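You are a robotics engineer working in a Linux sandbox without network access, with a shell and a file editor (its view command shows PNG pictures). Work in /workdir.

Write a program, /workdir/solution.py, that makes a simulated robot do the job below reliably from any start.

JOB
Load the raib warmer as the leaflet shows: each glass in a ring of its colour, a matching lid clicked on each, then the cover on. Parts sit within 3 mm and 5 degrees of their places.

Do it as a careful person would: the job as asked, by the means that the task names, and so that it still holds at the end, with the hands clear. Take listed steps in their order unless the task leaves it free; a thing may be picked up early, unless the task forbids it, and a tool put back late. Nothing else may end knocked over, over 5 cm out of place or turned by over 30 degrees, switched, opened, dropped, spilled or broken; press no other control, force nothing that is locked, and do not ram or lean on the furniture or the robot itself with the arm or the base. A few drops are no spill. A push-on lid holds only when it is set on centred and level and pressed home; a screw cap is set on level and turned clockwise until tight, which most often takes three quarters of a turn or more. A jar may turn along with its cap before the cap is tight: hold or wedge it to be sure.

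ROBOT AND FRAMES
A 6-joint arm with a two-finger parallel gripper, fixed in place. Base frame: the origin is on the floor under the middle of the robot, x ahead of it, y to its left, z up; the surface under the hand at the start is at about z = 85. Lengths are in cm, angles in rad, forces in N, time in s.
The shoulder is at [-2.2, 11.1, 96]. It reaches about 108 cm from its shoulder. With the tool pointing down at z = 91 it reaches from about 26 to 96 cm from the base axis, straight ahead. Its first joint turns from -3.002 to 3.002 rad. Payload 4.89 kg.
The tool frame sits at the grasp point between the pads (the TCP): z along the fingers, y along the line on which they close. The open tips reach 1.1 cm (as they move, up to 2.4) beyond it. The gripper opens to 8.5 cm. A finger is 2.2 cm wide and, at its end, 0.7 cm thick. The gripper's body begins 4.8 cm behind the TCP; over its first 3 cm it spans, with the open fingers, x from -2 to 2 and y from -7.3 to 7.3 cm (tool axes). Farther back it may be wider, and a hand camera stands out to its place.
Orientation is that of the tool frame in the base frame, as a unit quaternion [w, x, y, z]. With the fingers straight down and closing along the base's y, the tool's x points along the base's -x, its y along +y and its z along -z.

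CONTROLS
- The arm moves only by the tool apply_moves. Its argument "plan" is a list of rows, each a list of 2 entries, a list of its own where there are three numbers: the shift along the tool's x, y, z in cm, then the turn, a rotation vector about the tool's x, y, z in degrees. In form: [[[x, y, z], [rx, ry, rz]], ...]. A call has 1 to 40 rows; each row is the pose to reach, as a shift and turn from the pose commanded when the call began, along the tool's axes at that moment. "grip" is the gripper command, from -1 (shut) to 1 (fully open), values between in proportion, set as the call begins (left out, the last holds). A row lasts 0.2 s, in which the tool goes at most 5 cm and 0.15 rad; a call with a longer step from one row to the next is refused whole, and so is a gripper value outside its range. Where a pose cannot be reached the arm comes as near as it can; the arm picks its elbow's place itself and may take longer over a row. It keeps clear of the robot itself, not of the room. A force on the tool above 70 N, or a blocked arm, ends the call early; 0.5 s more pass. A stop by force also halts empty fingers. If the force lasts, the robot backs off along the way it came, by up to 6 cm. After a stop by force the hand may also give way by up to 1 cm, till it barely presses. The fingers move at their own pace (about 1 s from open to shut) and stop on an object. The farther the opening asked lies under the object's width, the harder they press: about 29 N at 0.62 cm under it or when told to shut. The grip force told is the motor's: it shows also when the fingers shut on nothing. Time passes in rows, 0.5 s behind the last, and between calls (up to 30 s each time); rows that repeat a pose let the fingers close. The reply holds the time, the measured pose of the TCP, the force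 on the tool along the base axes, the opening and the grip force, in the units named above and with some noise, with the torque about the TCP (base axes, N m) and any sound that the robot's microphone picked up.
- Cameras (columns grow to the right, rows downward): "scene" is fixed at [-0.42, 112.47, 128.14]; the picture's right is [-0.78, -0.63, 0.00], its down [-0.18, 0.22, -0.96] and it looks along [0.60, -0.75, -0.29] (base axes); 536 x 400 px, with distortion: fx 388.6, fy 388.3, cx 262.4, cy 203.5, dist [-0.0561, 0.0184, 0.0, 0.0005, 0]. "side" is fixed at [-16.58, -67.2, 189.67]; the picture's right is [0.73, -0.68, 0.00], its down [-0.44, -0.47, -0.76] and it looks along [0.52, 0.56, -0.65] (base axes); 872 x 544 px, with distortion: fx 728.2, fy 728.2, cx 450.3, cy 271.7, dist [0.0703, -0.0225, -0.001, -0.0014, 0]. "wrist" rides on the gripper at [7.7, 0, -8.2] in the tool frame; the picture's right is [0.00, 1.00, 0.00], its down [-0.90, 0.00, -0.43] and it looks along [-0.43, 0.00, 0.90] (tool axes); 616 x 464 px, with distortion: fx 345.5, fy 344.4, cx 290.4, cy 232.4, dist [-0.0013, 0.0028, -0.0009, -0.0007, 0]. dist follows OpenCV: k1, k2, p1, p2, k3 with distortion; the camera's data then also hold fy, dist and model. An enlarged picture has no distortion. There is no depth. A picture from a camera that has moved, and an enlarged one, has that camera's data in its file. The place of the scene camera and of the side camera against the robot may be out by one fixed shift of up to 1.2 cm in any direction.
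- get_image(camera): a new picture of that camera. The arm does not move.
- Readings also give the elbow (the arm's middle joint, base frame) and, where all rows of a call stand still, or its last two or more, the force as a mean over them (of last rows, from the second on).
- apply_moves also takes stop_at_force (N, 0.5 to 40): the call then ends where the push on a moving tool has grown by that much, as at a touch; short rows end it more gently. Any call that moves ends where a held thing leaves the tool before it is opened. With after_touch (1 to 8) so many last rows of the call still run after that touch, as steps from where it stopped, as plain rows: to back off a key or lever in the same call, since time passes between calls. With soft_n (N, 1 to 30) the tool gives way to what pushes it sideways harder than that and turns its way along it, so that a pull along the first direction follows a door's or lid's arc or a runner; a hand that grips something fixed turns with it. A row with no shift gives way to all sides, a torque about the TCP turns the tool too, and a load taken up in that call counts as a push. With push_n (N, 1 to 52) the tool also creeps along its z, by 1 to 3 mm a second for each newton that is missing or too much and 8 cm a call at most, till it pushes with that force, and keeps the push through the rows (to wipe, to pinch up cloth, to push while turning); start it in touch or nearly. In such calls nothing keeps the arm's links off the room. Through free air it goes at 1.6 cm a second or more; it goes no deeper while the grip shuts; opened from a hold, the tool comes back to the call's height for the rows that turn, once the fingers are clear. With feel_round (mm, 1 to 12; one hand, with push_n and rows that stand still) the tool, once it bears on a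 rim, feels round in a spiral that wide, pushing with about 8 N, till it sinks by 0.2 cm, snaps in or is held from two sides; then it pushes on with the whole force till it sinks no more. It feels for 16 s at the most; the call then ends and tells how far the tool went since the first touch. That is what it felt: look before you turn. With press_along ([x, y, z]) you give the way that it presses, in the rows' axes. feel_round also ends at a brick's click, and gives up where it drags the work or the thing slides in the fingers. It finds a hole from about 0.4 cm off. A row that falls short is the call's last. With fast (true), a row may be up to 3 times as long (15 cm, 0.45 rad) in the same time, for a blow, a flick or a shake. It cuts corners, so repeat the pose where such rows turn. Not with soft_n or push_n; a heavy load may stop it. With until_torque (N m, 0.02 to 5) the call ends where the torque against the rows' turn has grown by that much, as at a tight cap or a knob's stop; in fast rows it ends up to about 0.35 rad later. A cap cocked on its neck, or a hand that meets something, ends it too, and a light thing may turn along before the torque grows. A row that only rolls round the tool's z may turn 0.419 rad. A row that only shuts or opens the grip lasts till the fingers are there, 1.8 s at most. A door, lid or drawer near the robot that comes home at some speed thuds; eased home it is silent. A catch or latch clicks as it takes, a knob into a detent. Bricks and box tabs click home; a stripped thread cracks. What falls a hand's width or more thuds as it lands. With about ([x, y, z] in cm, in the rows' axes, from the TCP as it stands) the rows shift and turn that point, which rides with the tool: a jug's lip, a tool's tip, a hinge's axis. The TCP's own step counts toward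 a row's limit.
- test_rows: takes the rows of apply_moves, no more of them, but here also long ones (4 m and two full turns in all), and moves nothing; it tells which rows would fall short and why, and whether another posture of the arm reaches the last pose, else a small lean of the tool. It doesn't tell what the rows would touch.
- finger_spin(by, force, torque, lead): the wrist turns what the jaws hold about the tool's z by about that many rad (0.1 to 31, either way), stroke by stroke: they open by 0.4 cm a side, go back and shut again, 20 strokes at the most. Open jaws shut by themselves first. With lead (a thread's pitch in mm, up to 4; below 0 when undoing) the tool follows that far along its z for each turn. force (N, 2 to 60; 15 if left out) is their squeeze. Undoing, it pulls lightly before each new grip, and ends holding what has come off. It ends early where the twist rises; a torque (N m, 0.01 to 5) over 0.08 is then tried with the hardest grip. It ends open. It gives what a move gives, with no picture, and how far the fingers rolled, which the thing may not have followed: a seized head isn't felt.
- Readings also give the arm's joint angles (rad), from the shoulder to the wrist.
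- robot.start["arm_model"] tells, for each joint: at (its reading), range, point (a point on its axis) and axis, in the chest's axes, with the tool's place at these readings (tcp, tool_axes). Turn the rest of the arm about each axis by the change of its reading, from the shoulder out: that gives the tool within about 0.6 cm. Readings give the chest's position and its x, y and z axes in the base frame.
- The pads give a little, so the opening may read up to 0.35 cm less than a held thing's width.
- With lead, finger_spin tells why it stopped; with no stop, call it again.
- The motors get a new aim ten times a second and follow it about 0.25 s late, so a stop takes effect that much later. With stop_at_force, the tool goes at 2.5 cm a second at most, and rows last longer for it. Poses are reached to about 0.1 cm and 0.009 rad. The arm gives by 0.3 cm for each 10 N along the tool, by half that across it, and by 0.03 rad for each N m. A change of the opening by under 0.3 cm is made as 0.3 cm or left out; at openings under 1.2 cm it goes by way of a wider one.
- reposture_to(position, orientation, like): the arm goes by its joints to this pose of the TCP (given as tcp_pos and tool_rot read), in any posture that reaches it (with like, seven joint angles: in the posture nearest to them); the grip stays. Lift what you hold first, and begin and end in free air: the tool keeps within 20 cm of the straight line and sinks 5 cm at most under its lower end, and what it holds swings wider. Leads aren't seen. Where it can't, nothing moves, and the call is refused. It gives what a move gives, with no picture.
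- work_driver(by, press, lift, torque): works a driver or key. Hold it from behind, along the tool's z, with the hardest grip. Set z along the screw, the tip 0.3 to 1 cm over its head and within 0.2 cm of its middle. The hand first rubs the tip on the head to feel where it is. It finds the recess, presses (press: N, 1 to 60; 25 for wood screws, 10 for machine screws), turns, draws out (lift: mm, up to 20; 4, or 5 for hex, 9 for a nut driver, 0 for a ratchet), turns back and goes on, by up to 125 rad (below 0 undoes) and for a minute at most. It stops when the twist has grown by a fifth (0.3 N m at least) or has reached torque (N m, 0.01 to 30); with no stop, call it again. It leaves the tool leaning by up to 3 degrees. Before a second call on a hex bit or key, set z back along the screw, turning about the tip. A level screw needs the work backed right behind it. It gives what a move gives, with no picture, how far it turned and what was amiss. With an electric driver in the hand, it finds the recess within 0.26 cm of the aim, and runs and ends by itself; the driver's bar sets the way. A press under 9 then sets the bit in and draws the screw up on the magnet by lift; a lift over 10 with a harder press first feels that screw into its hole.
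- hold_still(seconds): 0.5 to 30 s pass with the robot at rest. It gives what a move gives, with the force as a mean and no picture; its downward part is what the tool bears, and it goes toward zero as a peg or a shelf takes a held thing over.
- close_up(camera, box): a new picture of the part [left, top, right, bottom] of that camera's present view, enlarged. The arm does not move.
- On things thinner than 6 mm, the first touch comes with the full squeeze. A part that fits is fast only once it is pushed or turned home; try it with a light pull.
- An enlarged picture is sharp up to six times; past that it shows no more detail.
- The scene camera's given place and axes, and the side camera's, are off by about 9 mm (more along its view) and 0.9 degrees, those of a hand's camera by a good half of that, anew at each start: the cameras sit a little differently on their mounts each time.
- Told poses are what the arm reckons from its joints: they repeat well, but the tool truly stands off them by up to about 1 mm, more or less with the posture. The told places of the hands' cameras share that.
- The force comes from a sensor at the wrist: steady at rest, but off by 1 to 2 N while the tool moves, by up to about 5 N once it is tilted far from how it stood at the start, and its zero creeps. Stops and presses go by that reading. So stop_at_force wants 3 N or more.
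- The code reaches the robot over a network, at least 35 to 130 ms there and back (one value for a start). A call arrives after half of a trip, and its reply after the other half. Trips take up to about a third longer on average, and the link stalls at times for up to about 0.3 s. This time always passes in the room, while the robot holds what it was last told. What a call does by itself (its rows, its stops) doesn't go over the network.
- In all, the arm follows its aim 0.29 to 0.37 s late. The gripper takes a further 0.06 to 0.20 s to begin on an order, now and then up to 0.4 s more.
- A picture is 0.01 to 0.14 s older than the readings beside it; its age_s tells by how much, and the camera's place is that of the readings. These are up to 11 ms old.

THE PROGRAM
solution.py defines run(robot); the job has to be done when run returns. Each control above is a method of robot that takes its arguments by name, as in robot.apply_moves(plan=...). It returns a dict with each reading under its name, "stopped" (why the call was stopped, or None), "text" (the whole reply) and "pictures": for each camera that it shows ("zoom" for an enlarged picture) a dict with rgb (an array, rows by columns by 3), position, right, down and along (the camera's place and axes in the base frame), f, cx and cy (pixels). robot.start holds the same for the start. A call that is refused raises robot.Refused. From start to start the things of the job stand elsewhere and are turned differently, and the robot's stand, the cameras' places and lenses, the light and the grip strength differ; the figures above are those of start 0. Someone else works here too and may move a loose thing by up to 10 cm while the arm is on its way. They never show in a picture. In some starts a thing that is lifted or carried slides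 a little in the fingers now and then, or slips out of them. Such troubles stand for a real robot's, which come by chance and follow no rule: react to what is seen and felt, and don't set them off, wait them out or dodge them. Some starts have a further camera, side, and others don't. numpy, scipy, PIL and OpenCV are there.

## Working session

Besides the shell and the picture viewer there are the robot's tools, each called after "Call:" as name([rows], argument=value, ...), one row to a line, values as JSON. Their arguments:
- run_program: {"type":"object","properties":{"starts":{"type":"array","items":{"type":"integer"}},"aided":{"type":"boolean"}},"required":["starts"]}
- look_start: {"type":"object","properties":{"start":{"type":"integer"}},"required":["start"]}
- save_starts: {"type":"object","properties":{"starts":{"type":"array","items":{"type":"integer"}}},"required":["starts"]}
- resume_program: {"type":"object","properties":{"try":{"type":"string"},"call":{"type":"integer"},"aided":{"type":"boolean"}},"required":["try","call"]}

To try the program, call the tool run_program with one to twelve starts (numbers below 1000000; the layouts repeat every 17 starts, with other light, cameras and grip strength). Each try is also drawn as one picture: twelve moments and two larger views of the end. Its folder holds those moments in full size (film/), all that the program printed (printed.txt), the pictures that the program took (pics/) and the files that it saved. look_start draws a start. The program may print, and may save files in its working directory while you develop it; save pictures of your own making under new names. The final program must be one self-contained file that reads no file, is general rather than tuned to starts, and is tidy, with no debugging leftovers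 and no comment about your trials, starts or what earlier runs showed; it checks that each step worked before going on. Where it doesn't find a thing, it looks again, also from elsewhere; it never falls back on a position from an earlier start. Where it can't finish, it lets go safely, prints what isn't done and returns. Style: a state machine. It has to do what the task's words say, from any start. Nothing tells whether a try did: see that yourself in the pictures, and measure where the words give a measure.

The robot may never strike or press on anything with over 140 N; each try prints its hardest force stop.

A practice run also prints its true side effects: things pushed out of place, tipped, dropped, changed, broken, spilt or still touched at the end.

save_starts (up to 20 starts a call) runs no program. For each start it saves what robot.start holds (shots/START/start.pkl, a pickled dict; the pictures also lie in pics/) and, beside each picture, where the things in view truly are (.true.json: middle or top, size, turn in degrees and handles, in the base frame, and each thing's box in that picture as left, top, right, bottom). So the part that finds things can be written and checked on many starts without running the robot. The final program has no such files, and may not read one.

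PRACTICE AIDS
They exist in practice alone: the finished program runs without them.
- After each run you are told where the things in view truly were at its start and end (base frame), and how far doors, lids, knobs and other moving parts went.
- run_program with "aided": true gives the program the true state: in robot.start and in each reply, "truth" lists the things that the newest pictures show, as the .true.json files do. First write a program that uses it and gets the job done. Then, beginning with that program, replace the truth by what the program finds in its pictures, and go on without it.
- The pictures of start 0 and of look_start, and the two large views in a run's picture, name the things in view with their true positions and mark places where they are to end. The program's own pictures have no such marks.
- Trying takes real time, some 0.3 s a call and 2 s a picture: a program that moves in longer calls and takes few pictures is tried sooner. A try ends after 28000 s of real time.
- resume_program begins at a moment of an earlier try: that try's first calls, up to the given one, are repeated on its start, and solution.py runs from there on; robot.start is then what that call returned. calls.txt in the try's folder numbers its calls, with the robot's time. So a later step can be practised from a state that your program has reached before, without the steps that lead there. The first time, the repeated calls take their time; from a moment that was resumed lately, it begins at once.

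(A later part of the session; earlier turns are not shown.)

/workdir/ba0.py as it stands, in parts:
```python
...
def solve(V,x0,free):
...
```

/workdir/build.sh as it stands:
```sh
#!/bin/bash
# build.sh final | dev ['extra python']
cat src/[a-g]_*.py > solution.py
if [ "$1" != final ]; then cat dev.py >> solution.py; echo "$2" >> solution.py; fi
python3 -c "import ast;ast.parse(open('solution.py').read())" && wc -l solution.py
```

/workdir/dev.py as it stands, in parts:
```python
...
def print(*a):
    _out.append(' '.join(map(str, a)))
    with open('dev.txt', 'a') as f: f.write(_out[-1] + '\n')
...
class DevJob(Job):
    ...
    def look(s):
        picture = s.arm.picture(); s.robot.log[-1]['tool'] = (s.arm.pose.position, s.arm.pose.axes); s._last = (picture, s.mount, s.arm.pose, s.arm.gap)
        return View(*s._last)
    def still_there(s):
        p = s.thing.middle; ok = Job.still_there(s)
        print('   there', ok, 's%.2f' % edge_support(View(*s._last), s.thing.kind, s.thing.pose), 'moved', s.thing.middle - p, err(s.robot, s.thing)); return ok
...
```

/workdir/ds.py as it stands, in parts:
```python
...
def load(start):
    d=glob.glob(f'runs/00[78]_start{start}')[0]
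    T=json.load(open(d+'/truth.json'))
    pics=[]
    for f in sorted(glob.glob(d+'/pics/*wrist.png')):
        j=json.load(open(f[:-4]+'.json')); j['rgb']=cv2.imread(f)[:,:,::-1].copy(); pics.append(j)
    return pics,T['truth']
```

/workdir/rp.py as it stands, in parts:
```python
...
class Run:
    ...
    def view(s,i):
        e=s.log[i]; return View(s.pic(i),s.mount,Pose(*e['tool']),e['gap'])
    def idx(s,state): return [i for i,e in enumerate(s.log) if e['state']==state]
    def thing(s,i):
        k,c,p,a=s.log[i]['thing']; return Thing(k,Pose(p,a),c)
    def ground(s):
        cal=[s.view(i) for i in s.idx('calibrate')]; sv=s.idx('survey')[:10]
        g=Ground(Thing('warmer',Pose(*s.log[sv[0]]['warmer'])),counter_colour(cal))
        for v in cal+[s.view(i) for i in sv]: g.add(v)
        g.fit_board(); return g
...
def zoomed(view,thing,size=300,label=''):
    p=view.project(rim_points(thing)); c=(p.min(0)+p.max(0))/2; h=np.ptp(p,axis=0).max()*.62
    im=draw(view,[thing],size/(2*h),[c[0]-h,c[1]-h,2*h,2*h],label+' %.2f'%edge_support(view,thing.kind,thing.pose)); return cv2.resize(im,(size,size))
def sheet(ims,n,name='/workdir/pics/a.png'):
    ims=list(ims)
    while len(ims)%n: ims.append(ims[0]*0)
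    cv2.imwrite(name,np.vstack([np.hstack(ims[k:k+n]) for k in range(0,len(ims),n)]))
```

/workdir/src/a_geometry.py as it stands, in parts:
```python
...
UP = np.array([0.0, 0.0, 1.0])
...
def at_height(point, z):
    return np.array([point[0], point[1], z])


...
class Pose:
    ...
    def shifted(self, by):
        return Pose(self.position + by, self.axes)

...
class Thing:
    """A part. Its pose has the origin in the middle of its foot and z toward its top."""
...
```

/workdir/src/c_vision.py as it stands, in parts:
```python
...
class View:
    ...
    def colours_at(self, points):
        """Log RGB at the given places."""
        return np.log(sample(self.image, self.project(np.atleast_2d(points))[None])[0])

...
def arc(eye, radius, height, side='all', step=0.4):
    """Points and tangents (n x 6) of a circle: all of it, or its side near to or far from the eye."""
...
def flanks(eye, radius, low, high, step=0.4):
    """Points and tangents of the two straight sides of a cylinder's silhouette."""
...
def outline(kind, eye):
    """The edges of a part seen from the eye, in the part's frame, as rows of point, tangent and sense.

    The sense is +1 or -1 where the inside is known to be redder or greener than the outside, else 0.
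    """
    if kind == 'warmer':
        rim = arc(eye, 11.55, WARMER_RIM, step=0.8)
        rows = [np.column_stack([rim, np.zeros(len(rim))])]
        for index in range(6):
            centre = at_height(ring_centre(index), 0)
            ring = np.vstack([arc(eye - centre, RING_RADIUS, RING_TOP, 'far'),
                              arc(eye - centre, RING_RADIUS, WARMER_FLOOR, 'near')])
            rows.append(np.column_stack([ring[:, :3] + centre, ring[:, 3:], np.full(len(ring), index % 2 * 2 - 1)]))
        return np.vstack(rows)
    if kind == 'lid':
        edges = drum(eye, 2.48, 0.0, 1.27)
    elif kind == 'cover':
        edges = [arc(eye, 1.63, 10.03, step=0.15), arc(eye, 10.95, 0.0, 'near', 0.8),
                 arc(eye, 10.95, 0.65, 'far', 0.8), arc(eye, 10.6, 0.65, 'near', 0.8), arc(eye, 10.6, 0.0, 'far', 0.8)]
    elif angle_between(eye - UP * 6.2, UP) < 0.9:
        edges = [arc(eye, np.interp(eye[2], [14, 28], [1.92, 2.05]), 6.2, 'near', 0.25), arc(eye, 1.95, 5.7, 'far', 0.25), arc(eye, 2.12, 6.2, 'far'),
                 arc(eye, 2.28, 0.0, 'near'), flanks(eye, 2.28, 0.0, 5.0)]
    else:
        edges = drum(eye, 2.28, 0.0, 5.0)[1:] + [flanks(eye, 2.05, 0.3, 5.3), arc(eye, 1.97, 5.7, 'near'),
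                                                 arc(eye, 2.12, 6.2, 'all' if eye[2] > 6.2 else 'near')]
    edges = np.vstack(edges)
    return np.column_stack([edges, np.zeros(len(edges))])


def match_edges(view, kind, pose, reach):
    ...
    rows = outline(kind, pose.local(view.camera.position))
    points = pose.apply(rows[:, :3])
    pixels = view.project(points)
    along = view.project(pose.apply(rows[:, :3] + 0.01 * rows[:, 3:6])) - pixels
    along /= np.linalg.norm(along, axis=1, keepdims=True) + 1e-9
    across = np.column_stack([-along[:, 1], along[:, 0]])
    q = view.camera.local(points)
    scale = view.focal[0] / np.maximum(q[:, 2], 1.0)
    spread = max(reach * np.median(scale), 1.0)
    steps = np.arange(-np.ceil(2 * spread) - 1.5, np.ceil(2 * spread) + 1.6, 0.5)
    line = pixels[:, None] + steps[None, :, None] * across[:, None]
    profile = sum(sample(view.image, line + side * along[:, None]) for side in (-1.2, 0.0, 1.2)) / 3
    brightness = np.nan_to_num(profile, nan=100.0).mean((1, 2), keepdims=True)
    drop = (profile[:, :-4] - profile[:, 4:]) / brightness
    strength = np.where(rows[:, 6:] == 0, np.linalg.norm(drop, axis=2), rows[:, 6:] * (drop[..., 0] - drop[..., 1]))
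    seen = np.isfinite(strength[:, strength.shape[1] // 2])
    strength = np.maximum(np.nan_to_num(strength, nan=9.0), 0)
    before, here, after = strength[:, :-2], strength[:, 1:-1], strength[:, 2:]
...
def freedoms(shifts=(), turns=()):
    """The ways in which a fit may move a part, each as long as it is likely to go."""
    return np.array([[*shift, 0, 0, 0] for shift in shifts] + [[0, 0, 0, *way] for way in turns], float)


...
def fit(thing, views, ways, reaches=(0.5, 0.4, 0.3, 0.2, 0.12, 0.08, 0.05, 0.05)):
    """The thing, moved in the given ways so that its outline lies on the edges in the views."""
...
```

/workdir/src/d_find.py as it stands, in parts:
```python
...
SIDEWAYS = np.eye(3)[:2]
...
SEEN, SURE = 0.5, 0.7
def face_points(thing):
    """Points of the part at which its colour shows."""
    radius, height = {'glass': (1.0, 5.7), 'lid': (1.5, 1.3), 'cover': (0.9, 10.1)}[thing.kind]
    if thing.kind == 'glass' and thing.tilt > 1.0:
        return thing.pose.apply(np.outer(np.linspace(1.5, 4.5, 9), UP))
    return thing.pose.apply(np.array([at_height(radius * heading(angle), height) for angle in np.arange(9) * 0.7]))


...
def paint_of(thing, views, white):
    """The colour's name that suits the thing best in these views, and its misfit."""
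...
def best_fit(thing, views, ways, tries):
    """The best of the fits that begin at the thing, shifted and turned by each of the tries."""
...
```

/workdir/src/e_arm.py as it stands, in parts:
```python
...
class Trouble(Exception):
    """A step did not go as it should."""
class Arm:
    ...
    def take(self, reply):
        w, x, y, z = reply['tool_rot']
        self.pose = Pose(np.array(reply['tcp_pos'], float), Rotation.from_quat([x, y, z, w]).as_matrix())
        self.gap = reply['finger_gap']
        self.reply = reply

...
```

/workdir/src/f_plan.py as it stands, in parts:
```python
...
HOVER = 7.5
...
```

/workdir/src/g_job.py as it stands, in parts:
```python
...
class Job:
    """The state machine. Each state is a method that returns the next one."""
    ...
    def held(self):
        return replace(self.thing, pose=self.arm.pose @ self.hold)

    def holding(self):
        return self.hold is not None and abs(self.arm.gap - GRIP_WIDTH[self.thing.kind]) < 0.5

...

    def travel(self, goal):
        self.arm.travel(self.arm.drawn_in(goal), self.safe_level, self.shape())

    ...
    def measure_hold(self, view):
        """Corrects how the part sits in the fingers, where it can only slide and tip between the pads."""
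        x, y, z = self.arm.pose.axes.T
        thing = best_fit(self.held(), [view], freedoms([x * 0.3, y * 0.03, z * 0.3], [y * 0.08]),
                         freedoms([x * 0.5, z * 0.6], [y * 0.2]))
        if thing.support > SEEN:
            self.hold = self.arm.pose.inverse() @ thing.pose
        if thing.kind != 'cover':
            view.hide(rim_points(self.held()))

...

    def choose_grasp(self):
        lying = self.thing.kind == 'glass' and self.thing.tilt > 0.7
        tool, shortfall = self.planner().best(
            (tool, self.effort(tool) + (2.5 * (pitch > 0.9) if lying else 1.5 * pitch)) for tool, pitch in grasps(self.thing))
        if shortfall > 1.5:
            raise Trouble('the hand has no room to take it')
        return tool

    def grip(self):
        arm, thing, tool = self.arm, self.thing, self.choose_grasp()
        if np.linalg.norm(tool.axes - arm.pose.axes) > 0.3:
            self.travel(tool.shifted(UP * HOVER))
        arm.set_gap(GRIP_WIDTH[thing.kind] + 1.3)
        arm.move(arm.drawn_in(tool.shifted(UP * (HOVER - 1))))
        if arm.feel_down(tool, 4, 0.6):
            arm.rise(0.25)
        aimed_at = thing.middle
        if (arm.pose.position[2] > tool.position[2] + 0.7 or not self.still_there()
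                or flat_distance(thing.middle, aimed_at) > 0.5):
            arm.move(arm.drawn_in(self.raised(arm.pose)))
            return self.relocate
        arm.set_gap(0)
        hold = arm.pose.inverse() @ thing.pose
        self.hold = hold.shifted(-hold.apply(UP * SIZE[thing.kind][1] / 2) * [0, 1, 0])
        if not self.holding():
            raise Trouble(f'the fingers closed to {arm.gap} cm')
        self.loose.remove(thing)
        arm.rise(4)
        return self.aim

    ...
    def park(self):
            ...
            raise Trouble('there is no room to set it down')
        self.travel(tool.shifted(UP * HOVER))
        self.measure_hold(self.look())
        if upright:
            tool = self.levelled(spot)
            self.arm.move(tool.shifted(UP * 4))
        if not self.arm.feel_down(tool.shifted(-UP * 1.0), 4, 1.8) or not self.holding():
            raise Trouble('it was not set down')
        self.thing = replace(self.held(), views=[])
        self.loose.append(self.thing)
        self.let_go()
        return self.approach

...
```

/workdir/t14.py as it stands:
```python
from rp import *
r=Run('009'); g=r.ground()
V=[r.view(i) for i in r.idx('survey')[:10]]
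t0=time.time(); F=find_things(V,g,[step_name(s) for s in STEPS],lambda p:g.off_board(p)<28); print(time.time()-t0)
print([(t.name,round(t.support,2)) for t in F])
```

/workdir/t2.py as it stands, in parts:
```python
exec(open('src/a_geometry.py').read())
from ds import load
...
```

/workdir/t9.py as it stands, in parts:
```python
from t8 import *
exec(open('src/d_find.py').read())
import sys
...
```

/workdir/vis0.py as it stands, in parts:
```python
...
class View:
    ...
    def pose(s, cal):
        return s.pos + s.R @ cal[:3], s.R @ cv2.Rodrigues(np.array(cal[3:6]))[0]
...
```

```bash
cd /workdir && cat > ed.py <<'E'
def sub(f,a,b):
    f={'a':'src/a_geometry.py','b':'src/b_hand.py','c':'src/c_vision.py','d':'src/d_find.py','e':'src/e_arm.py','f':'src/f_plan.py','g':'src/g_job.py'}.get(f,f)
    s=open(f).read(); assert s.count(a)==1,(f,a,s.count(a)); open(f,'w').write(s.replace(a,b))
def between(f,a,b,new):
    f={'a':'src/a_geometry.py','b':'src/b_hand.py','c':'src/c_vision.py','d':'src/d_find.py','e':'src/e_arm.py','f':'src/f_plan.py','g':'src/g_job.py'}.get(f,f)
    s=open(f).read(); assert s.count(a)==1,(f,a,s.count(a)); i=s.index(a); j=s.index(b,i+1) if b else len(s); open(f,'w').write(s[:i]+new+s[j:])
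E
python3 - <<'E'
from ed import *
between('c',"        edges = [arc(eye, np.interp","    else:",'''        mouth = np.interp(eye[2], [16, 30], [1.92, 2.03])  # from afar, the lip's two edges blur into one
        edges = [arc(eye, mouth, 6.2, 'near', 0.25), arc(eye, 1.92, 5.7, 'far', 0.25), arc(eye, 2.08, 6.2, 'far'),
                 arc(eye, 2.25, 0.0, 'near'), flanks(eye, 2.28, 0.0, 5.0)]
''')
sub('e','''    def travel(self''','''    def feel_round(self, force):
        """Feels round for the opening on whose rim the held part bears, and pushes it in."""
        self.take(self.robot.apply_moves(plan=[[[0, 0, 0], [0, 0, 0]]] * 2, push_n=force, feel_round=4,
                                         press_along=(-UP @ self.pose.axes).tolist()))

    def travel(self''')
sub('g','''        if not self.holding():
            raise Trouble('it has left the fingers')
        if self.held().pose.position[2] > self.goal[2] + 0.6 * depth:
''','''        if self.holding() and self.held().pose.position[2] > self.goal[2] + 0.5 * depth:
            arm.feel_round(9)
        if not self.holding():
            raise Trouble('it has left the fingers')
        if self.held().pose.position[2] > self.goal[2] + 0.6 * depth:
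''')
sub('g',"freedoms([x * 0.3, y * 0.03, z * 0.3], [y * 0.08])","freedoms([x * 0.15, y * 0.03, z * 0.3], [y * 0.08])")
sub('g',"        self.thing = replace(self.held(), views=[])\n","        self.thing = replace(self.held(), views=[])\n        if upright:\n            self.thing.pose = Pose(at_height(self.thing.middle, spot[2]), np.eye(3))\n")
sub('c',"    spread = max(reach * np.median(scale), 1.0)\n","    spread = max(reach * np.median(scale), 1.0)\n")
E
grep -n "nanmedian\|nanmean\|np.median\|np.mean" src/*.py | cut -c1-150; ./build.sh dev
```

```text
src/c_vision.py:161:    spread = max(reach * np.median(scale), 1.0)
src/c_vision.py:188:    return float(np.mean((np.abs(offset) < tolerance) * np.clip((strength - 0.03) / 0.05, 0, 1)))
src/c_vision.py:269:    support = np.nanmean([edge_support(view, 'warmer', pose) for view in views])
src/d_find.py:15:    return np.median(colours[(np.abs(red - 0.1) < 0.14) & (np.abs(blue + 0.13) < 0.13) & (bright > 4.6)], axis=0)
src/d_find.py:115:    misfits = [paint_misfits(np.nanmedian(c, axis=0), white) for c in colours if np.isfinite(c[:, 0]).sum() > 3]
src/d_find.py:118:    means = {colour: np.median([m[kind, colour] for m in misfits]) for kind, colour in PAINT if kind == thing.kind}
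src/d_find.py:140:    return list(zip(score[peaks], places[peaks], np.array([np.median(colours[r - 2:r + 3, c - 2:c + 3], axis=(0, 1))
src/d_find.py:162:        fits.append(replace(fitted, support=float(np.nanmean(supports)) if np.isfinite(supports).any() else 0.0))
src/d_find.py:205:    support = np.mean([support for support, _ in rated[:3]]) - 3 * max(misfit - 0.08, 0)
1427 solution.py
```

```bash
cd /workdir && python3 - <<'E'
from ed import *
between('d',"    return list(zip(score[peaks]","\n\ndef ways_of",'''    return list(zip(score[peaks], places[peaks], cv2.medianBlur(np.nan_to_num(colours), 5)[peaks]))
''')
E
python3 t14.py; ./build.sh dev
```

```text
7.884357929229736
[('green lid', 0.97), ('pink lid', 0.91), ('pink lid', 0.9), ('pink lid', 0.85), ('green glass', 0.83), ('green lid', 0.82), ('pink glass', 0.81), ('white glass', 0.79), ('white lid', 0.79), ('pink glass', 0.79), ('pink glass', 0.78), ('green glass', 0.76), ('green glass', 0.73), ('cover', 0.72), ('green lid', 0.67)]
1426 solution.py
```

Call:
run_program(starts=[100], aided=true)

```text
start 100: the program ran to its end; ended at 93 s after 40 calls; force stops 0; side effects: none; picture: runs/011_start100/film.png
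truly, at the start (base frame, cm): raib warmer middle [69.2, 1.5, 88.5], turned -90.0 degrees; white raib glass middle [78.3, -43.8, 89.3], turned -109.0 degrees; pink raib glass middle [72.2, -18.1, 89.3], turned 163.0 degrees; green raib glass middle [80.1, -25.6, 89.3], turned 81.0 degrees; pink raib glass middle [62.2, -35.6, 89.3], turned -169.0 degrees; green raib glass middle [69.2, -32.0, 89.3], turned -90.0 degrees; pink raib glass middle [80.4, -33.2, 89.3], turned -123.0 degrees; green raib glass middle [63.6, -42.5, 89.3], turned 3.0 degrees; warmer cover middle [69.2, 27.0, 91.2], turned -90.0 degrees; white lid middle [66.6, 54.9, 85.6], turned 86.0 degrees; pink lid middle [76.3, 46.0, 86.8], turned -164.0 degrees; green lid middle [64.0, 42.7, 86.8], turned -67.0 degrees; pink lid middle [60.3, -26.7, 86.8], turned 132.0 degrees; green lid middle [61.0, -16.0, 86.8], turned -90.0 degrees; pink lid middle [71.0, -42.1, 86.8], turned -91.0 degrees; green lid middle [49.6, -27.0, 85.6], turned -96.0 degrees
truly, at the end (base frame, cm): raib warmer middle [69.2, 1.5, 88.5], turned -90.0 degrees; white raib glass middle [78.3, -43.8, 89.3], turned -109.0 degrees; pink raib glass middle [72.2, -18.1, 89.3], turned 163.0 degrees; green raib glass middle [80.1, -25.6, 89.3], turned 81.0 degrees; pink raib glass middle [62.2, -35.6, 89.3], turned -169.0 degrees; green raib glass middle [69.2, -32.0, 89.3], turned -90.0 degrees; pink raib glass middle [80.4, -33.2, 89.3], turned -123.0 degrees; green raib glass middle [63.6, -42.5, 89.3], turned 3.0 degrees; warmer cover middle [69.2, 27.0, 91.2], turned -90.0 degrees; white lid middle [66.6, 54.9, 85.6], turned 86.0 degrees; pink lid middle [76.3, 46.0, 86.8], turned -164.0 degrees; green lid middle [64.0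, 42.7, 86.8], turned -67.0 degrees; pink lid middle [60.3, -26.7, 86.8], turned 132.0 degrees; green lid middle [61.0, -16.0, 86.8], turned -90.0 degrees; pink lid middle [71.0, -42.1, 86.8], turned -91.0 degrees; green lid middle [49.6, -27.0, 85.6], turned -96.0 degrees
Traceback (most recent call last):
  File "solution.py", line 1421, in run
    try: job.run()
         ~~~~~~~^^
  File "solution.py", line 933, in run
    state = state()
  File "solution.py", line 1411, in f
    if name == 'grip': info = 'gap %s lean %.0f pitch %.0f roll %.0f' % (s.arm.gap, np.degrees(angle_between(s.arm.pose.axis, -UP)), np.degrees(angle_between(s.hold.axis, -UP)), np.degrees(s.arm.posture(s.arm.pose)[5]))
                                                                                                                                                              ^^^^^^^^^^^
AttributeError: 'NoneType' object has no attribute 'axis'
END done 0 calls 40 clock 93.2 troubles 0
```

```bash
cd /workdir && sed -i "s/if name == 'grip': info/if name == 'grip' and s.hold: info/" dev.py && grep -v '^      ' runs/011_start100/dev.txt | cut -c1-190 | head -12; cat > t12.py <<'E'
from rp import *
r=Run('011'); ims=[]
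for i in r.idx('approach')+r.idx('grip'):
    v=r.view(i); t=r.thing(i); t=fit(t,[v],freedoms(SIDEWAYS)); ims.append(zoomed(v,t,400)); print(paint_of(t,[v],r.ground().white),v.colours_at(face_points(t)).mean(0)-r.ground().white)
sheet(ims,2)
E
python3 t12.py
```

```text
find_warmer [0] 0.1s 
calibrate [2] 0.7s [-0.33 -0.52 -0.13] [-0.34 -0.02  0.02] s0.81 no truth
   warmer True s0.77 moved [ 0.05 -0.    0.  ] no truth
survey [12] 28.8s 
   there True s0.82 moved [-0.07  0.02 -0.  ] err [0.08 0.16 0.06] tilt 0/0
approach [33] 0.2s white glass [ 78.38 -43.64  89.36] err [0.08 0.16 0.06] tilt 0/0
   ~ 38 [ 78.34 -43.7   91.42] F [0.4, -0.7, 0.6] gap 5.9 []
   there False s0.71 moved [0. 0. 0.] err [0.08 0.16 0.06] tilt 0/0
Traceback (most recent call last):
  File "solution.py", line 1421, in run
    try: job.run()
  File "solution.py", line 933, in run
('white', np.float64(0.0614645584405963)) [ 0.05  0.03 -0.01]
('green', np.float64(0.1934971295091634)) [-0.68 -0.72 -0.77]
```

```bash
cd /workdir && python3 - <<'E'
from ed import *
between('g',"    def still_there","    def choose_grasp",'''    def still_there(self, view):
        """Corrects the part's place by a view. False if the part does not show there."""
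        seen = best_fit(self.thing, [view], freedoms([*SIDEWAYS * 0.5, UP * 0.02]), freedoms(SIDEWAYS * 0.3))
        if seen.support > SEEN:
            self.thing.pose = seen.pose
        return seen.support > SEEN

    def approach(self):
        """Brings the hand over the part, and makes sure of its place and its colour."""
        self.travel(self.choose_grasp().shifted(UP * HOVER))
        view = self.look()
        if self.still_there(view) and paint_of(self.thing, [view] + self.thing.views, self.ground.white)[0] == self.thing.colour:
            return self.grip
        return self.relocate

''')
sub('g',"not self.still_there()","not self.still_there(self.look())")
sub('dev.py',"def still_there(s):\n        p = s.thing.middle; ok = Job.still_there(s)","def still_there(s, v):\n        p = s.thing.middle; ok = Job.still_there(s, v)")
E
./build.sh dev
```

```text
1428 solution.py
```

Call:
run_program(starts=[100], aided=true)

```text
start 100: the program ran to its end; ended at 722 s after 360 calls; force stops 1, the hardest at 73 N; side effects: quern crank was changed; picture: runs/012_start100/film.png
truly, at the start (base frame, cm): raib warmer middle [69.2, 1.5, 88.5], turned -90.0 degrees; white raib glass middle [78.3, -43.8, 89.3], turned -109.0 degrees; pink raib glass middle [72.2, -18.1, 89.3], turned 163.0 degrees; green raib glass middle [80.1, -25.6, 89.3], turned 81.0 degrees; pink raib glass middle [62.2, -35.6, 89.3], turned -169.0 degrees; green raib glass middle [69.2, -32.0, 89.3], turned -90.0 degrees; pink raib glass middle [80.4, -33.2, 89.3], turned -123.0 degrees; green raib glass middle [63.6, -42.5, 89.3], turned 3.0 degrees; warmer cover middle [69.2, 27.0, 91.2], turned -90.0 degrees; white lid middle [66.6, 54.9, 85.6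], turned 86.0 degrees; pink lid middle [76.3, 46.0, 86.8], turned -164.0 degrees; green lid middle [64.0, 42.7, 86.8], turned -67.0 degrees; pink lid middle [60.3, -26.7, 86.8], turned 132.0 degrees; green lid middle [61.0, -16.0, 86.8], turned -90.0 degrees; pink lid middle [71.0, -42.1, 86.8], turned -91.0 degrees; green lid middle [49.6, -27.0, 85.6], turned -96.0 degrees
truly, at the end (base frame, cm): raib warmer middle [69.2, 1.5, 88.5], turned -90.0 degrees; white raib glass middle [69.3, 1.5, 92.5], turned -110.0 degrees; pink raib glass middle [63.3, 5.0, 92.5], turned 162.0 degrees; green raib glass middle [69.3, 8.4, 92.5], turned 71.0 degrees; pink raib glass middle [69.2, -5.3, 92.5], turned -168.0 degrees; green raib glass middle [75.3, -2.0, 92.5], turned -68.0 degrees; pink raib glass middle [75.3, 5.0, 92.5], turned -123.0 degrees; green raib glass middle [63.3, -2.0, 92.5], turned 23.0 degrees; warmer cover middle [69.2, 27.0, 91.2], turned -90.0 degrees; white lid middle [44.2, 24.0, 85.6], turned -1.0 degrees; pink lid middle [77.9, 45.2, 86.8], turned -160.0 degrees; green lid middle [64.0, 42.7, 86.8], turned -67.0 degrees; pink lid middle [60.3, -26.7, 86.8], turned 132.0 degrees; green lid middle [61.0, -16.0, 86.8], turned -90.0 degrees; pink lid middle [71.0, -42.1, 86.8], turned -91.0 degrees; green lid middle [49.6, -27.0, 85.6], turned -96.0 degrees
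END done 7 calls 360 clock 722.0 troubles 9
```

```bash
cd /workdir && grep -v '^      ' runs/012_start100/dev.txt | cut -c1-170 | grep -v "^   warmer True\|^approach\|^set_in\|^check\|gap 5.9 \[\]" | sed -n '8,112p'
```

```text
aim [41] 0.1s goal [69.26  1.62 89.47]
   ~ 45 [69.26  1.59 94.72] F [0.6, -0.9, 0.5] gap 4.57 ['stopped in row 17:']
   inspect s0.81 off [0.11 0.13 0.22] err [0.05 0.32 0.3 ] tilt 1/0
   there True s0.97 moved [-0.03  0.07 -0.  ] err [0.09 0.18 0.07] tilt 0/0
   there True s0.90 moved [-0.02  0.08 -0.01] err [0.08 0.26 0.06] tilt 0/0
grip [52] 0.1s gap 4.61 lean 0 pitch 0 roll 34
   hold s0.87 change [-0.15  0.03  0.03] 0.6 err [0.1  0.2  0.06] tilt 1/0
aim [58] 0.1s goal [63.25  5.06 89.47]
   ~ 62 [63.24  5.11 94.73] F [0.1, -1.3, -0.1] gap 4.61 ['stopped in row 16:']
   inspect s0.88 off [0.05 0.14 0.07] err [0.01 0.18 0.14] tilt 1/0
   there True s1.00 moved [-0.05  0.05 -0.  ] err [0.12 0.17 0.07] tilt 0/0
   ~ 72 [ 62.3  -35.52  91.4 ] F [0.4, -0.7, 0.4] gap 5.87 []
   there True s0.96 moved [-0.05  0.09 -0.01] err [0.07 0.26 0.06] tilt 0/0
grip [69] 0.1s gap 4.61 lean 0 pitch 0 roll 16
   hold s0.91 change [-0.48  0.04  0.25] 2.2 err [ 0.23 -0.13 -0.18] tilt 2/0
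aim [75] 0.2s goal [69.27 -5.31 89.47]
   ~ 79 [69.16 -5.17 95.76] F [0.9, -1.9, -0.3] gap 4.61 ['stopped in row 10:']
   ~ 80 [69.22 -5.31 94.7 ] F [0.0, -0.5, 0.7] gap 4.61 ['the tool went since the first touch: [0.07, -0.11, -1.05]', 'stopped in row 2: it sank and bears again, or is he
   inspect s0.80 off [-0.07  0.15  0.05] err [0.01 0.13 0.12] tilt 0/0
   there True s0.78 moved [-0.2   0.07 -0.  ] err [-0.1   0.25  0.07] tilt 0/0
   ~ 90 [ 80.38 -33.01  91.44] F [-0.2, -0.5, 0.6] gap 5.87 []
   there True s0.89 moved [ 0.07 -0.07 -0.01] err [-0.03  0.19  0.06] tilt 0/0
grip [87] 0.1s gap 4.54 lean 0 pitch 0 roll -13
   hold s0.80 change [-0.03  0.03  0.04] 0.3 err [0.03 0.1  0.03] tilt 0/0
aim [93] 0.1s goal [75.27  5.05 89.47]
   ~ 97 [75.19  5.08 94.72] F [0.2, -0.5, 0.9] gap 4.54 ['stopped in row 16:']
   inspect s0.88 off [-0.01  0.08  0.04] err [-0.03  0.12  0.11] tilt 0/0
   there True s0.70 moved [-0.09 -0.04 -0.  ] err [0.04 0.13 0.07] tilt 0/0
   there True s0.94 moved [-0.04  0.03 -0.01] err [-0.    0.16  0.06] tilt 0/0
grip [104] 0.1s gap 4.54 lean 1 pitch 1 roll -9
   hold s0.91 change [-0.03  0.03  0.01] 0.4 err [ 0.03  0.19 -0.01] tilt 1/0
aim [110] 0.1s goal [69.26  8.55 89.47]
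   ~ 114 [69.32  8.5  95.08] F [-0.3, -0.6, 0.6] gap 4.54 ['stopped in row 13:']
   inspect s0.96 off [-0.02  0.    0.08] err [-0.05  0.16  0.16] tilt 0/0
   there True s0.97 moved [-0.1   0.03 -0.  ] err [0.09 0.16 0.07] tilt 0/0
   there True s0.93 moved [-0.01  0.05 -0.  ] err [0.08 0.21 0.07] tilt 0/0
grip [121] 0.1s gap 4.57 lean 0 pitch 0 roll 3
   hold s0.85 change [-0.09  0.04  0.04] 0.4 err [0.05 0.11 0.06] tilt 1/0
aim [127] 0.1s goal [63.27 -1.86 89.47]
   ~ 131 [63.25 -1.9  94.7 ] F [-0.1, -0.5, 0.8] gap 4.57 ['stopped in row 16:']
   inspect s0.88 off [-0.02  0.03  0.08] err [0.06 0.08 0.15] tilt 0/0
   there True s0.90 moved [-0.07 -0.03 -0.  ] err [0.06 0.14 0.07] tilt 0/0
   there True s0.92 moved [-0.06  0.08 -0.01] err [-0.    0.21  0.07] tilt 0/0
   ~ 144 [ 69.27 -31.83  95.44] F [-0.4, -0.1, 0.2] gap 3.49 ['stopped in row 2: the held thing left the tool; the commande']
TROUBLE in grip call 144 the arm was stopped (stopped in row 2: the held thing left the tool; the commanded pose is now the measured one)
green glass: the arm was stopped (stopped in row 2: the held thing left the tool; the commanded pose is now the measured one)
recover [144] 0.0s 
survey [147] 25.1s 
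   there False s0.08 moved [0. 0. 0.] err [5.07 2.11 0.07] tilt 0/0
relocate [170] 0.7s 
   there True s0.94 moved [-0.11  0.01  0.  ] err [0.07 0.15 0.07] tilt 0/0
   there True s0.96 moved [-0.09 -0.03 -0.01] err [-0.02  0.11  0.07] tilt 0/0
grip [177] 0.1s gap 4.57 lean 0 pitch 0 roll -51
   hold s0.89 change [-0.06  0.04  0.04] 0.6 err [-0.06  0.04  0.02] tilt 1/0
aim [183] 0.1s goal [75.24 -1.87 89.47]
   ~ 187 [75.28 -1.97 94.73] F [-0.6, 0.0, 0.4] gap 4.57 ['stopped in row 16:']
   inspect s0.90 off [-0.03 -0.06  0.04] err [0.03 0.07 0.11] tilt 0/0
   there True s0.93 moved [ 0.05  0.04 -0.  ] err [ 0.03 -0.11  0.12] tilt 0/0
   ~ 197 [66.62 54.74 87.42] F [-0.5, 0.0, 0.4] gap 6.34 []
   there True s0.93 moved [-0.01 -0.07 -0.  ] err [ 0.02 -0.17  0.12] tilt 0/0
grip [194] 0.1s gap 5.0 lean 5 pitch 5 roll -48
   ~ 201 [ 70.83  42.68 100.45] F [-0.5, 0.7, -0.5] gap 1.04 ['stopped in row 7: the held thing left the tool; the commande']
TROUBLE in aim call 201 the arm was stopped (stopped in row 7: the held thing left the tool; the commanded pose is now the measured one)
white lid: the arm was stopped (stopped in row 7: the held thing left the tool; the commanded pose is now the measured one)
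recover [201] 0.0s 
survey [203] 7.0s 
   ~ 225 [ 86.26  17.94 102.52] F [-10.6, -5.8, -0.9] gap 8.6 ['stops so far: 1, the hardest at 73 N', 'stopped in row 21: the force on the tool passed its limit at']
TROUBLE in approach call 225 the arm was stopped (stopped in row 21: the force on the tool passed its limit at 73 N (the readings are from after the stop); the commanded 
white lid: the arm was stopped (stopped in row 21: the force on the tool passed its limit at 73 N (the readings are from after the stop); the commanded pose is now the me
   ~ 226 [ 86.35  17.78 102.47] F [-8.7, -4.0, 0.9] gap 8.6 ['stops so far: 1, the hardest at 73 N']
   ~ 227 [ 86.35  17.78 102.47] F [-8.8, -3.8, 0.8] gap 8.6 ['stops so far: 1, the hardest at 73 N']
recover [225] 0.0s 
   ~ 228 [ 43.69  54.22 115.81] F [-0.4, 0.1, 0.4] gap 8.53 ['stops so far: 1, the hardest at 73 N']
   ~ 230 [ 71.83  42.93 115.88] F [-1.0, -0.1, 0.1] gap 8.53 ['stops so far: 1, the hardest at 73 N']
   ~ 232 [ 43.9   31.08 115.93] F [-0.5, -0.5, -0.5] gap 8.53 ['stops so far: 1, the hardest at 73 N']
   ~ 234 [ 71.96  19.24 115.7 ] F [-0.6, -0.4, -0.3] gap 8.53 ['stops so far: 1, the hardest at 73 N']
   ~ 236 [ 43.88   7.41 115.87] F [-0.7, -0.4, 0.0] gap 8.53 ['stops so far: 1, the hardest at 73 N']
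   ~ 238 [ 72.01  -4.41 115.84] F [-1.2, -0.3, 0.0] gap 8.53 ['stops so far: 1, the hardest at 73 N']
   ~ 240 [ 44.03 -16.07 115.9 ] F [-0.9, 0.0, 0.5] gap 8.53 ['stops so far: 1, the hardest at 73 N']
   ~ 242 [ 72.08 -27.84 115.85] F [-0.6, -0.2, 0.5] gap 8.53 ['stops so far: 1, the hardest at 73 N']
   ~ 244 [ 44.16 -39.84 115.83] F [-1.0, -0.4, 0.3] gap 8.53 ['stops so far: 1, the hardest at 73 N']
   ~ 246 [ 69.75 -49.71 115.62] F [-0.7, -0.7, -0.5] gap 8.53 ['stops so far: 1, the hardest at 73 N']
survey [227] 7.1s 
   ~ 248 [ 85.37  22.91 103.72] F [-1.2, -0.6, 0.0] gap 8.53 ['stops so far: 1, the hardest at 73 N']
   ~ 249 [72.1  49.5  99.03] F [-0.4, 0.0, 0.7] gap 8.53 ['stops so far: 1, the hardest at 73 N']
   ~ 251 [72.06 53.72 99.21] F [-0.8, -0.2, 0.0] gap 8.53 ['stops so far: 1, the hardest at 73 N']
   ~ 253 [68.02 54.79 99.1 ] F [-0.8, 0.4, 0.3] gap 8.53 ['stops so far: 1, the hardest at 73 N']
study [247] 0.1s white lid [69.37 51.56 86.  ] err [0.07 0.06 0.4 ] tilt 14/180
   ~ 255 [69.54 51.49 95.25] F [-0.7, 0.0, 0.9] gap 8.53 ['stops so far: 1, the hardest at 73 N']
   there True s0.68 moved [ 0.11 -0.17 -0.  ] err [ 0.17 -0.12  0.4 ] tilt 14/180
   ~ 257 [69.55 51.5  95.26] F [-0.7, -0.2, 0.7] gap 6.34 ['stops so far: 1, the hardest at 73 N']
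   ~ 258 [69.93 51.25 94.26] F [-0.8, -0.4, 0.7] gap 6.34 ['stops so far: 1, the hardest at 73 N']
   ~ 259 [69.83 51.27 87.74] F [-0.6, -0.3, 0.8] gap 6.34 ['stops so far: 1, the hardest at 73 N']
   there True s0.58 moved [ 0.15 -0.32  0.  ] err [ 0.33 -0.44  0.4 ] tilt 14/180
   ~ 261 [69.74 51.67 87.9 ] F [-2.6, 7.3, 2.7] gap 0.83 ['stops so far: 1, the hardest at 73 N']
TROUBLE in grip call 261 the fingers closed to 0.83 cm
white lid: the fingers closed to 0.83 cm
   ~ 262 [69.78 51.68 87.9 ] F [-0.7, -0.3, 0.6] gap 6.05 ['stops so far: 1, the hardest at 73 N']
   ~ 263 [ 69.74  51.38 100.43] F [-1.0, -0.6, 0.0] gap 6.05 ['stops so far: 1, the hardest at 73 N']
   ~ 264 [ 69.73  51.38 100.46] F [-0.8, -0.5, 0.3] gap 8.53 ['stops so far: 1, the hardest at 73 N']
recover [261] 0.0s 
   ~ 265 [ 61.09  54.09 115.88] F [-0.9, 0.4, 0.0] gap 8.53 ['stops so far: 1, the hardest at 73 N']
   ~ 267 [ 74.36  40.76 115.51] F [-0.9, -0.3, -0.2] gap 8.53 ['stops so far: 1, the hardest at 73 N']
   ~ 269 [ 61.02  30.47 115.88] F [-0.2, 0.1, -0.1] gap 8.53 ['stops so far: 1, the hardest at 73 N']
   ~ 271 [ 77.1   18.7  115.77] F [-0.9, -0.4, 0.3] gap 8.53 ['stops so far: 1, the hardest at 73 N']
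```

View /workdir/runs/012_start100/film.png

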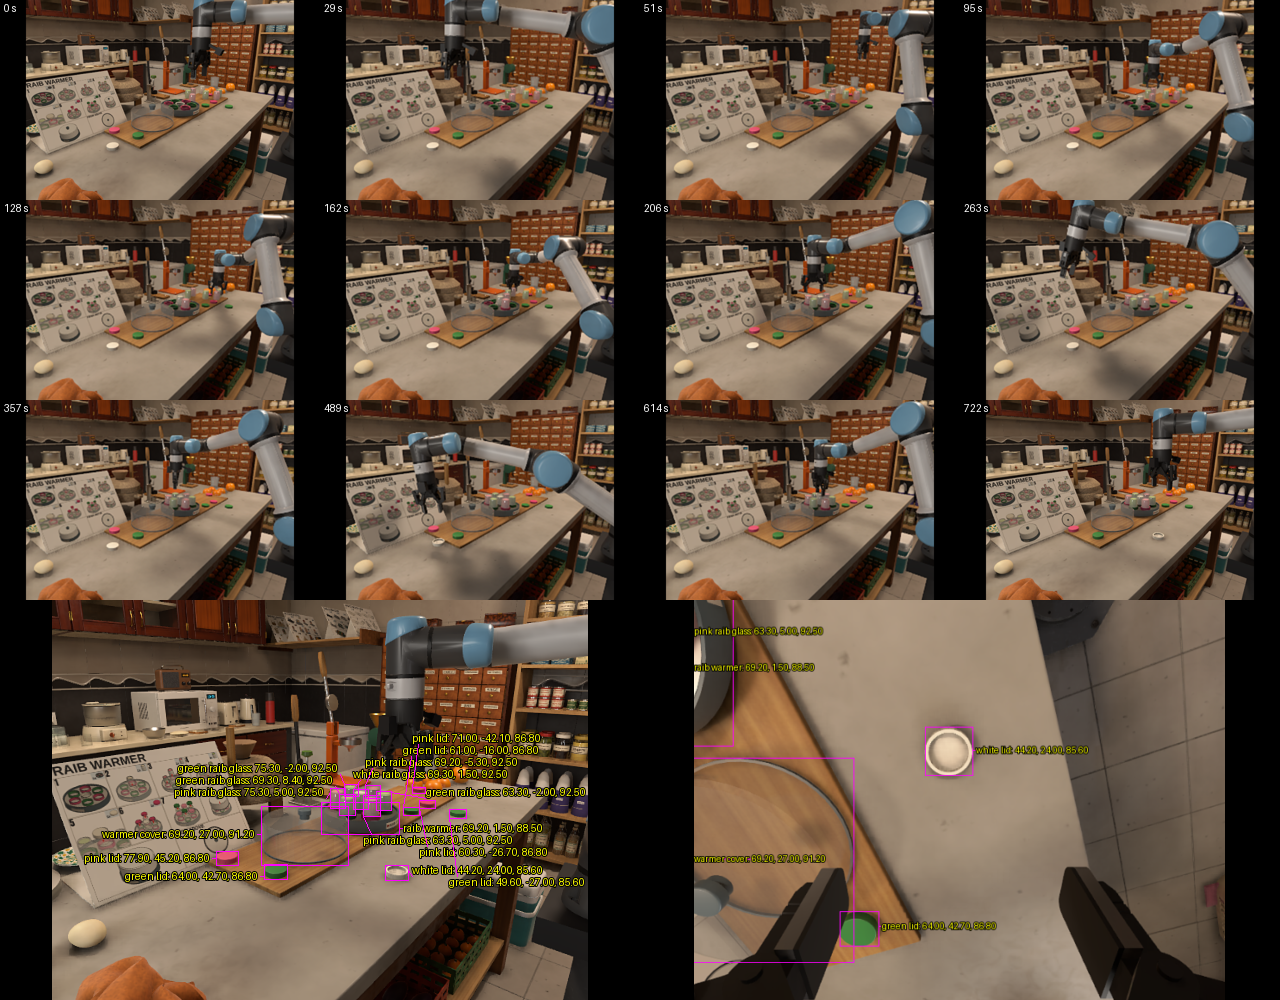

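```bash
cd /workdir && cat > t12.py <<'E'
from rp import *
r=Run('012'); ims=[]
I=r.idx('study')[:3]+[i for i in r.idx('approach') if i>r.idx('study')[0]][:1]
for i in I:
    v=r.view(i); tr=[x for x in r.log[i]['truth'] if x['name']=='white lid'][0]
    t=Thing('lid',Pose(np.r_[tr['centre'][:2],86.37],np.diag([1.,-1,-1]))); t=fit(t,[v],freedoms(SIDEWAYS)); ims.append(zoomed(v,t,320))
a=np.hstack(ims)
b=cv2.imread('runs/012_start100/pics/000_side.png'); c=cv2.imread('runs/007_start104/pics/000_scene.png')
b=cv2.resize(b,(744,464)); c=cv2.resize(c,(536,464))
cv2.imwrite('pics/a.png',np.vstack([a,np.hstack([b,c])]))
E
python3 t12.py
```

```text
(no output)
```

View /workdir/pics/a.png

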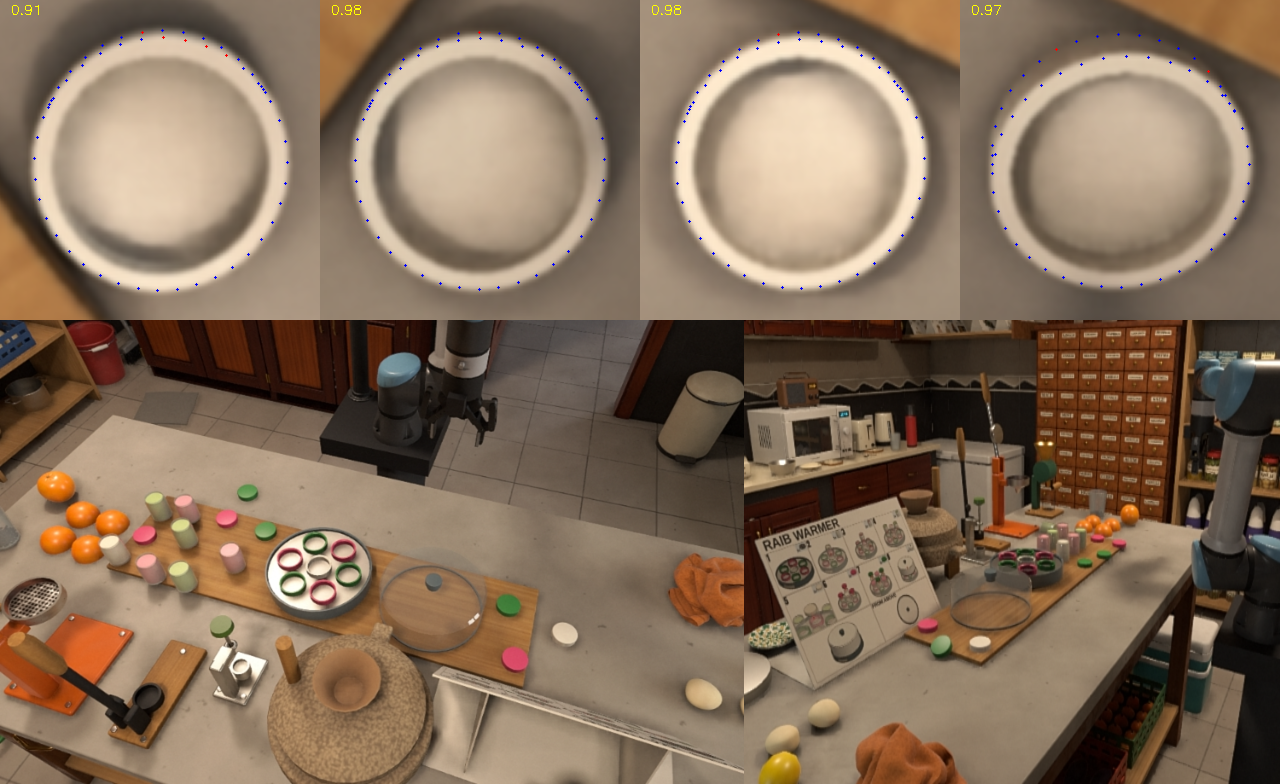

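```bash
cd /workdir && cat > t12.py <<'E'
import cv2,numpy as np
a=cv2.imread('runs/012_start100/pics/000_side.png'); b=cv2.imread('runs/012_start100/pics/000_scene.png')
def grid(im,x0,y0,w,h,S):
    im=cv2.resize(im[y0:y0+h,x0:x0+w],None,fx=S,fy=S,interpolation=cv2.INTER_CUBIC)
    for x in range((x0//50+1)*50,x0+w,50): cv2.line(im,(int((x-x0)*S),0),(int((x-x0)*S),8),(0,255,255)); cv2.putText(im,str(x),(int((x-x0)*S),20),0,.4,(0,255,255))
    for y in range((y0//50+1)*50,y0+h,50): cv2.line(im,(0,int((y-y0)*S)),(8,int((y-y0)*S)),(0,255,255)); cv2.putText(im,str(y),(10,int((y-y0)*S)),0,.4,(0,255,255))
    return im
cv2.imwrite('pics/a.png',np.vstack([grid(a,0,244,872,300,1.5)[:,:1300],grid(b,0,60,434,270,3)[:,:1300]]))
E
python3 t12.py
```

```text
(no output)
```

View /workdir/pics/a.png

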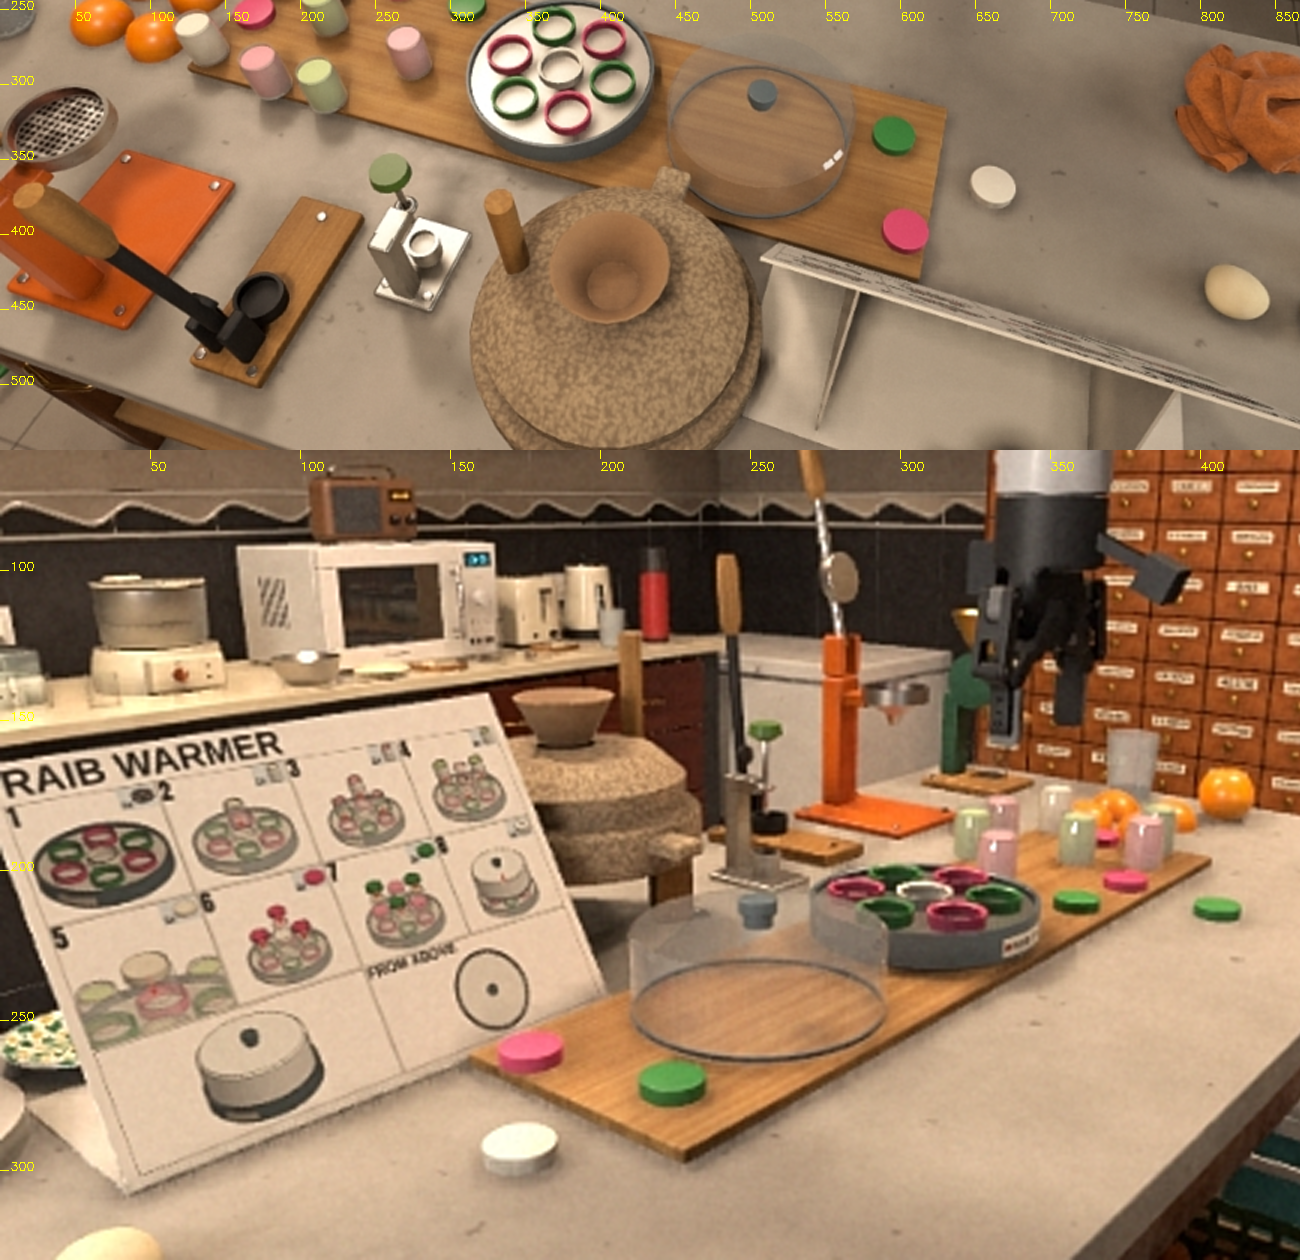

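```bash
cd /workdir && cat > t16.py <<'E'
import json,numpy as np,cv2
np.set_printoptions(precision=1,suppress=True)
def ray(n,px):
    j=json.load(open(f'runs/012_start100/pics/000_{n}.json')); K=np.array([[j['f'],0,j['cx']],[0,j['fy'],j['cy']],[0,0,1]])
    x,y=cv2.undistortPoints(np.float32([[px]]),K,np.array(j['dist'],float))[0,0]
    d=x*np.array(j['right'])+y*np.array(j['down'])+np.array(j['along']); return np.array(j['position']),d/np.linalg.norm(d)
def tri(a,b):
    R=[ray('side',(a[0]/1.5,a[1]/1.5+244)),ray('scene',(b[0]/3,(b[1]-450)/3+60))]
    A=sum(np.eye(3)-np.outer(d,d) for o,d in R); B=sum((np.eye(3)-np.outer(d,d))@o for o,d in R); p=np.linalg.solve(A,B); return p,round(np.linalg.norm(np.cross(p-R[0][0],R[0][1])),1)
for n,a,b in [('knob(check 69.2 27 96.3)',(762,92),(757,900)),('board corner back',(918,275),(470,1057)),('crank top',(500,202),(630,632)),('hopper',(610,265),(565,693)),('spout',(673,178),(692,843)),('leaflet top',(778,246),(488,694)),('pitter knob',(390,172),(765,727)),('press bowl',(62,125),(895,688)),('black lever',(28,198),(728,556))]: print(n,*tri(a,b))
for b in [(603,992),(135,1188)]:
    o,d=ray('scene',(b[0]/3,(b[1]-450)/3+60)); print('leaflet foot',o+d*(85-o[2])/d[2])
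E
python3 t16.py
```

```text
knob(check 69.2 27 96.3) [69.2 27.6 97.7] 0.3
board corner back [80.4 48.8 87.8] 0.4
crank top [ 99.6  12.6 116.3] 0.1
hopper [ 99.6  21.6 111. ] 0.0
spout [83.1 21.5 98.6] 0.1
leaflet top [ 94.7  34.4 112.9] 0.1
pitter knob [ 94.7  -2.9 105. ] 0.2
press bowl [ 99.6 -35.  105.4] 0.1
black lever [112.2 -16.1 122.7] 0.0
leaflet foot [87.6 29.  85. ]
leaflet foot [85.8 73.  85. ]
```

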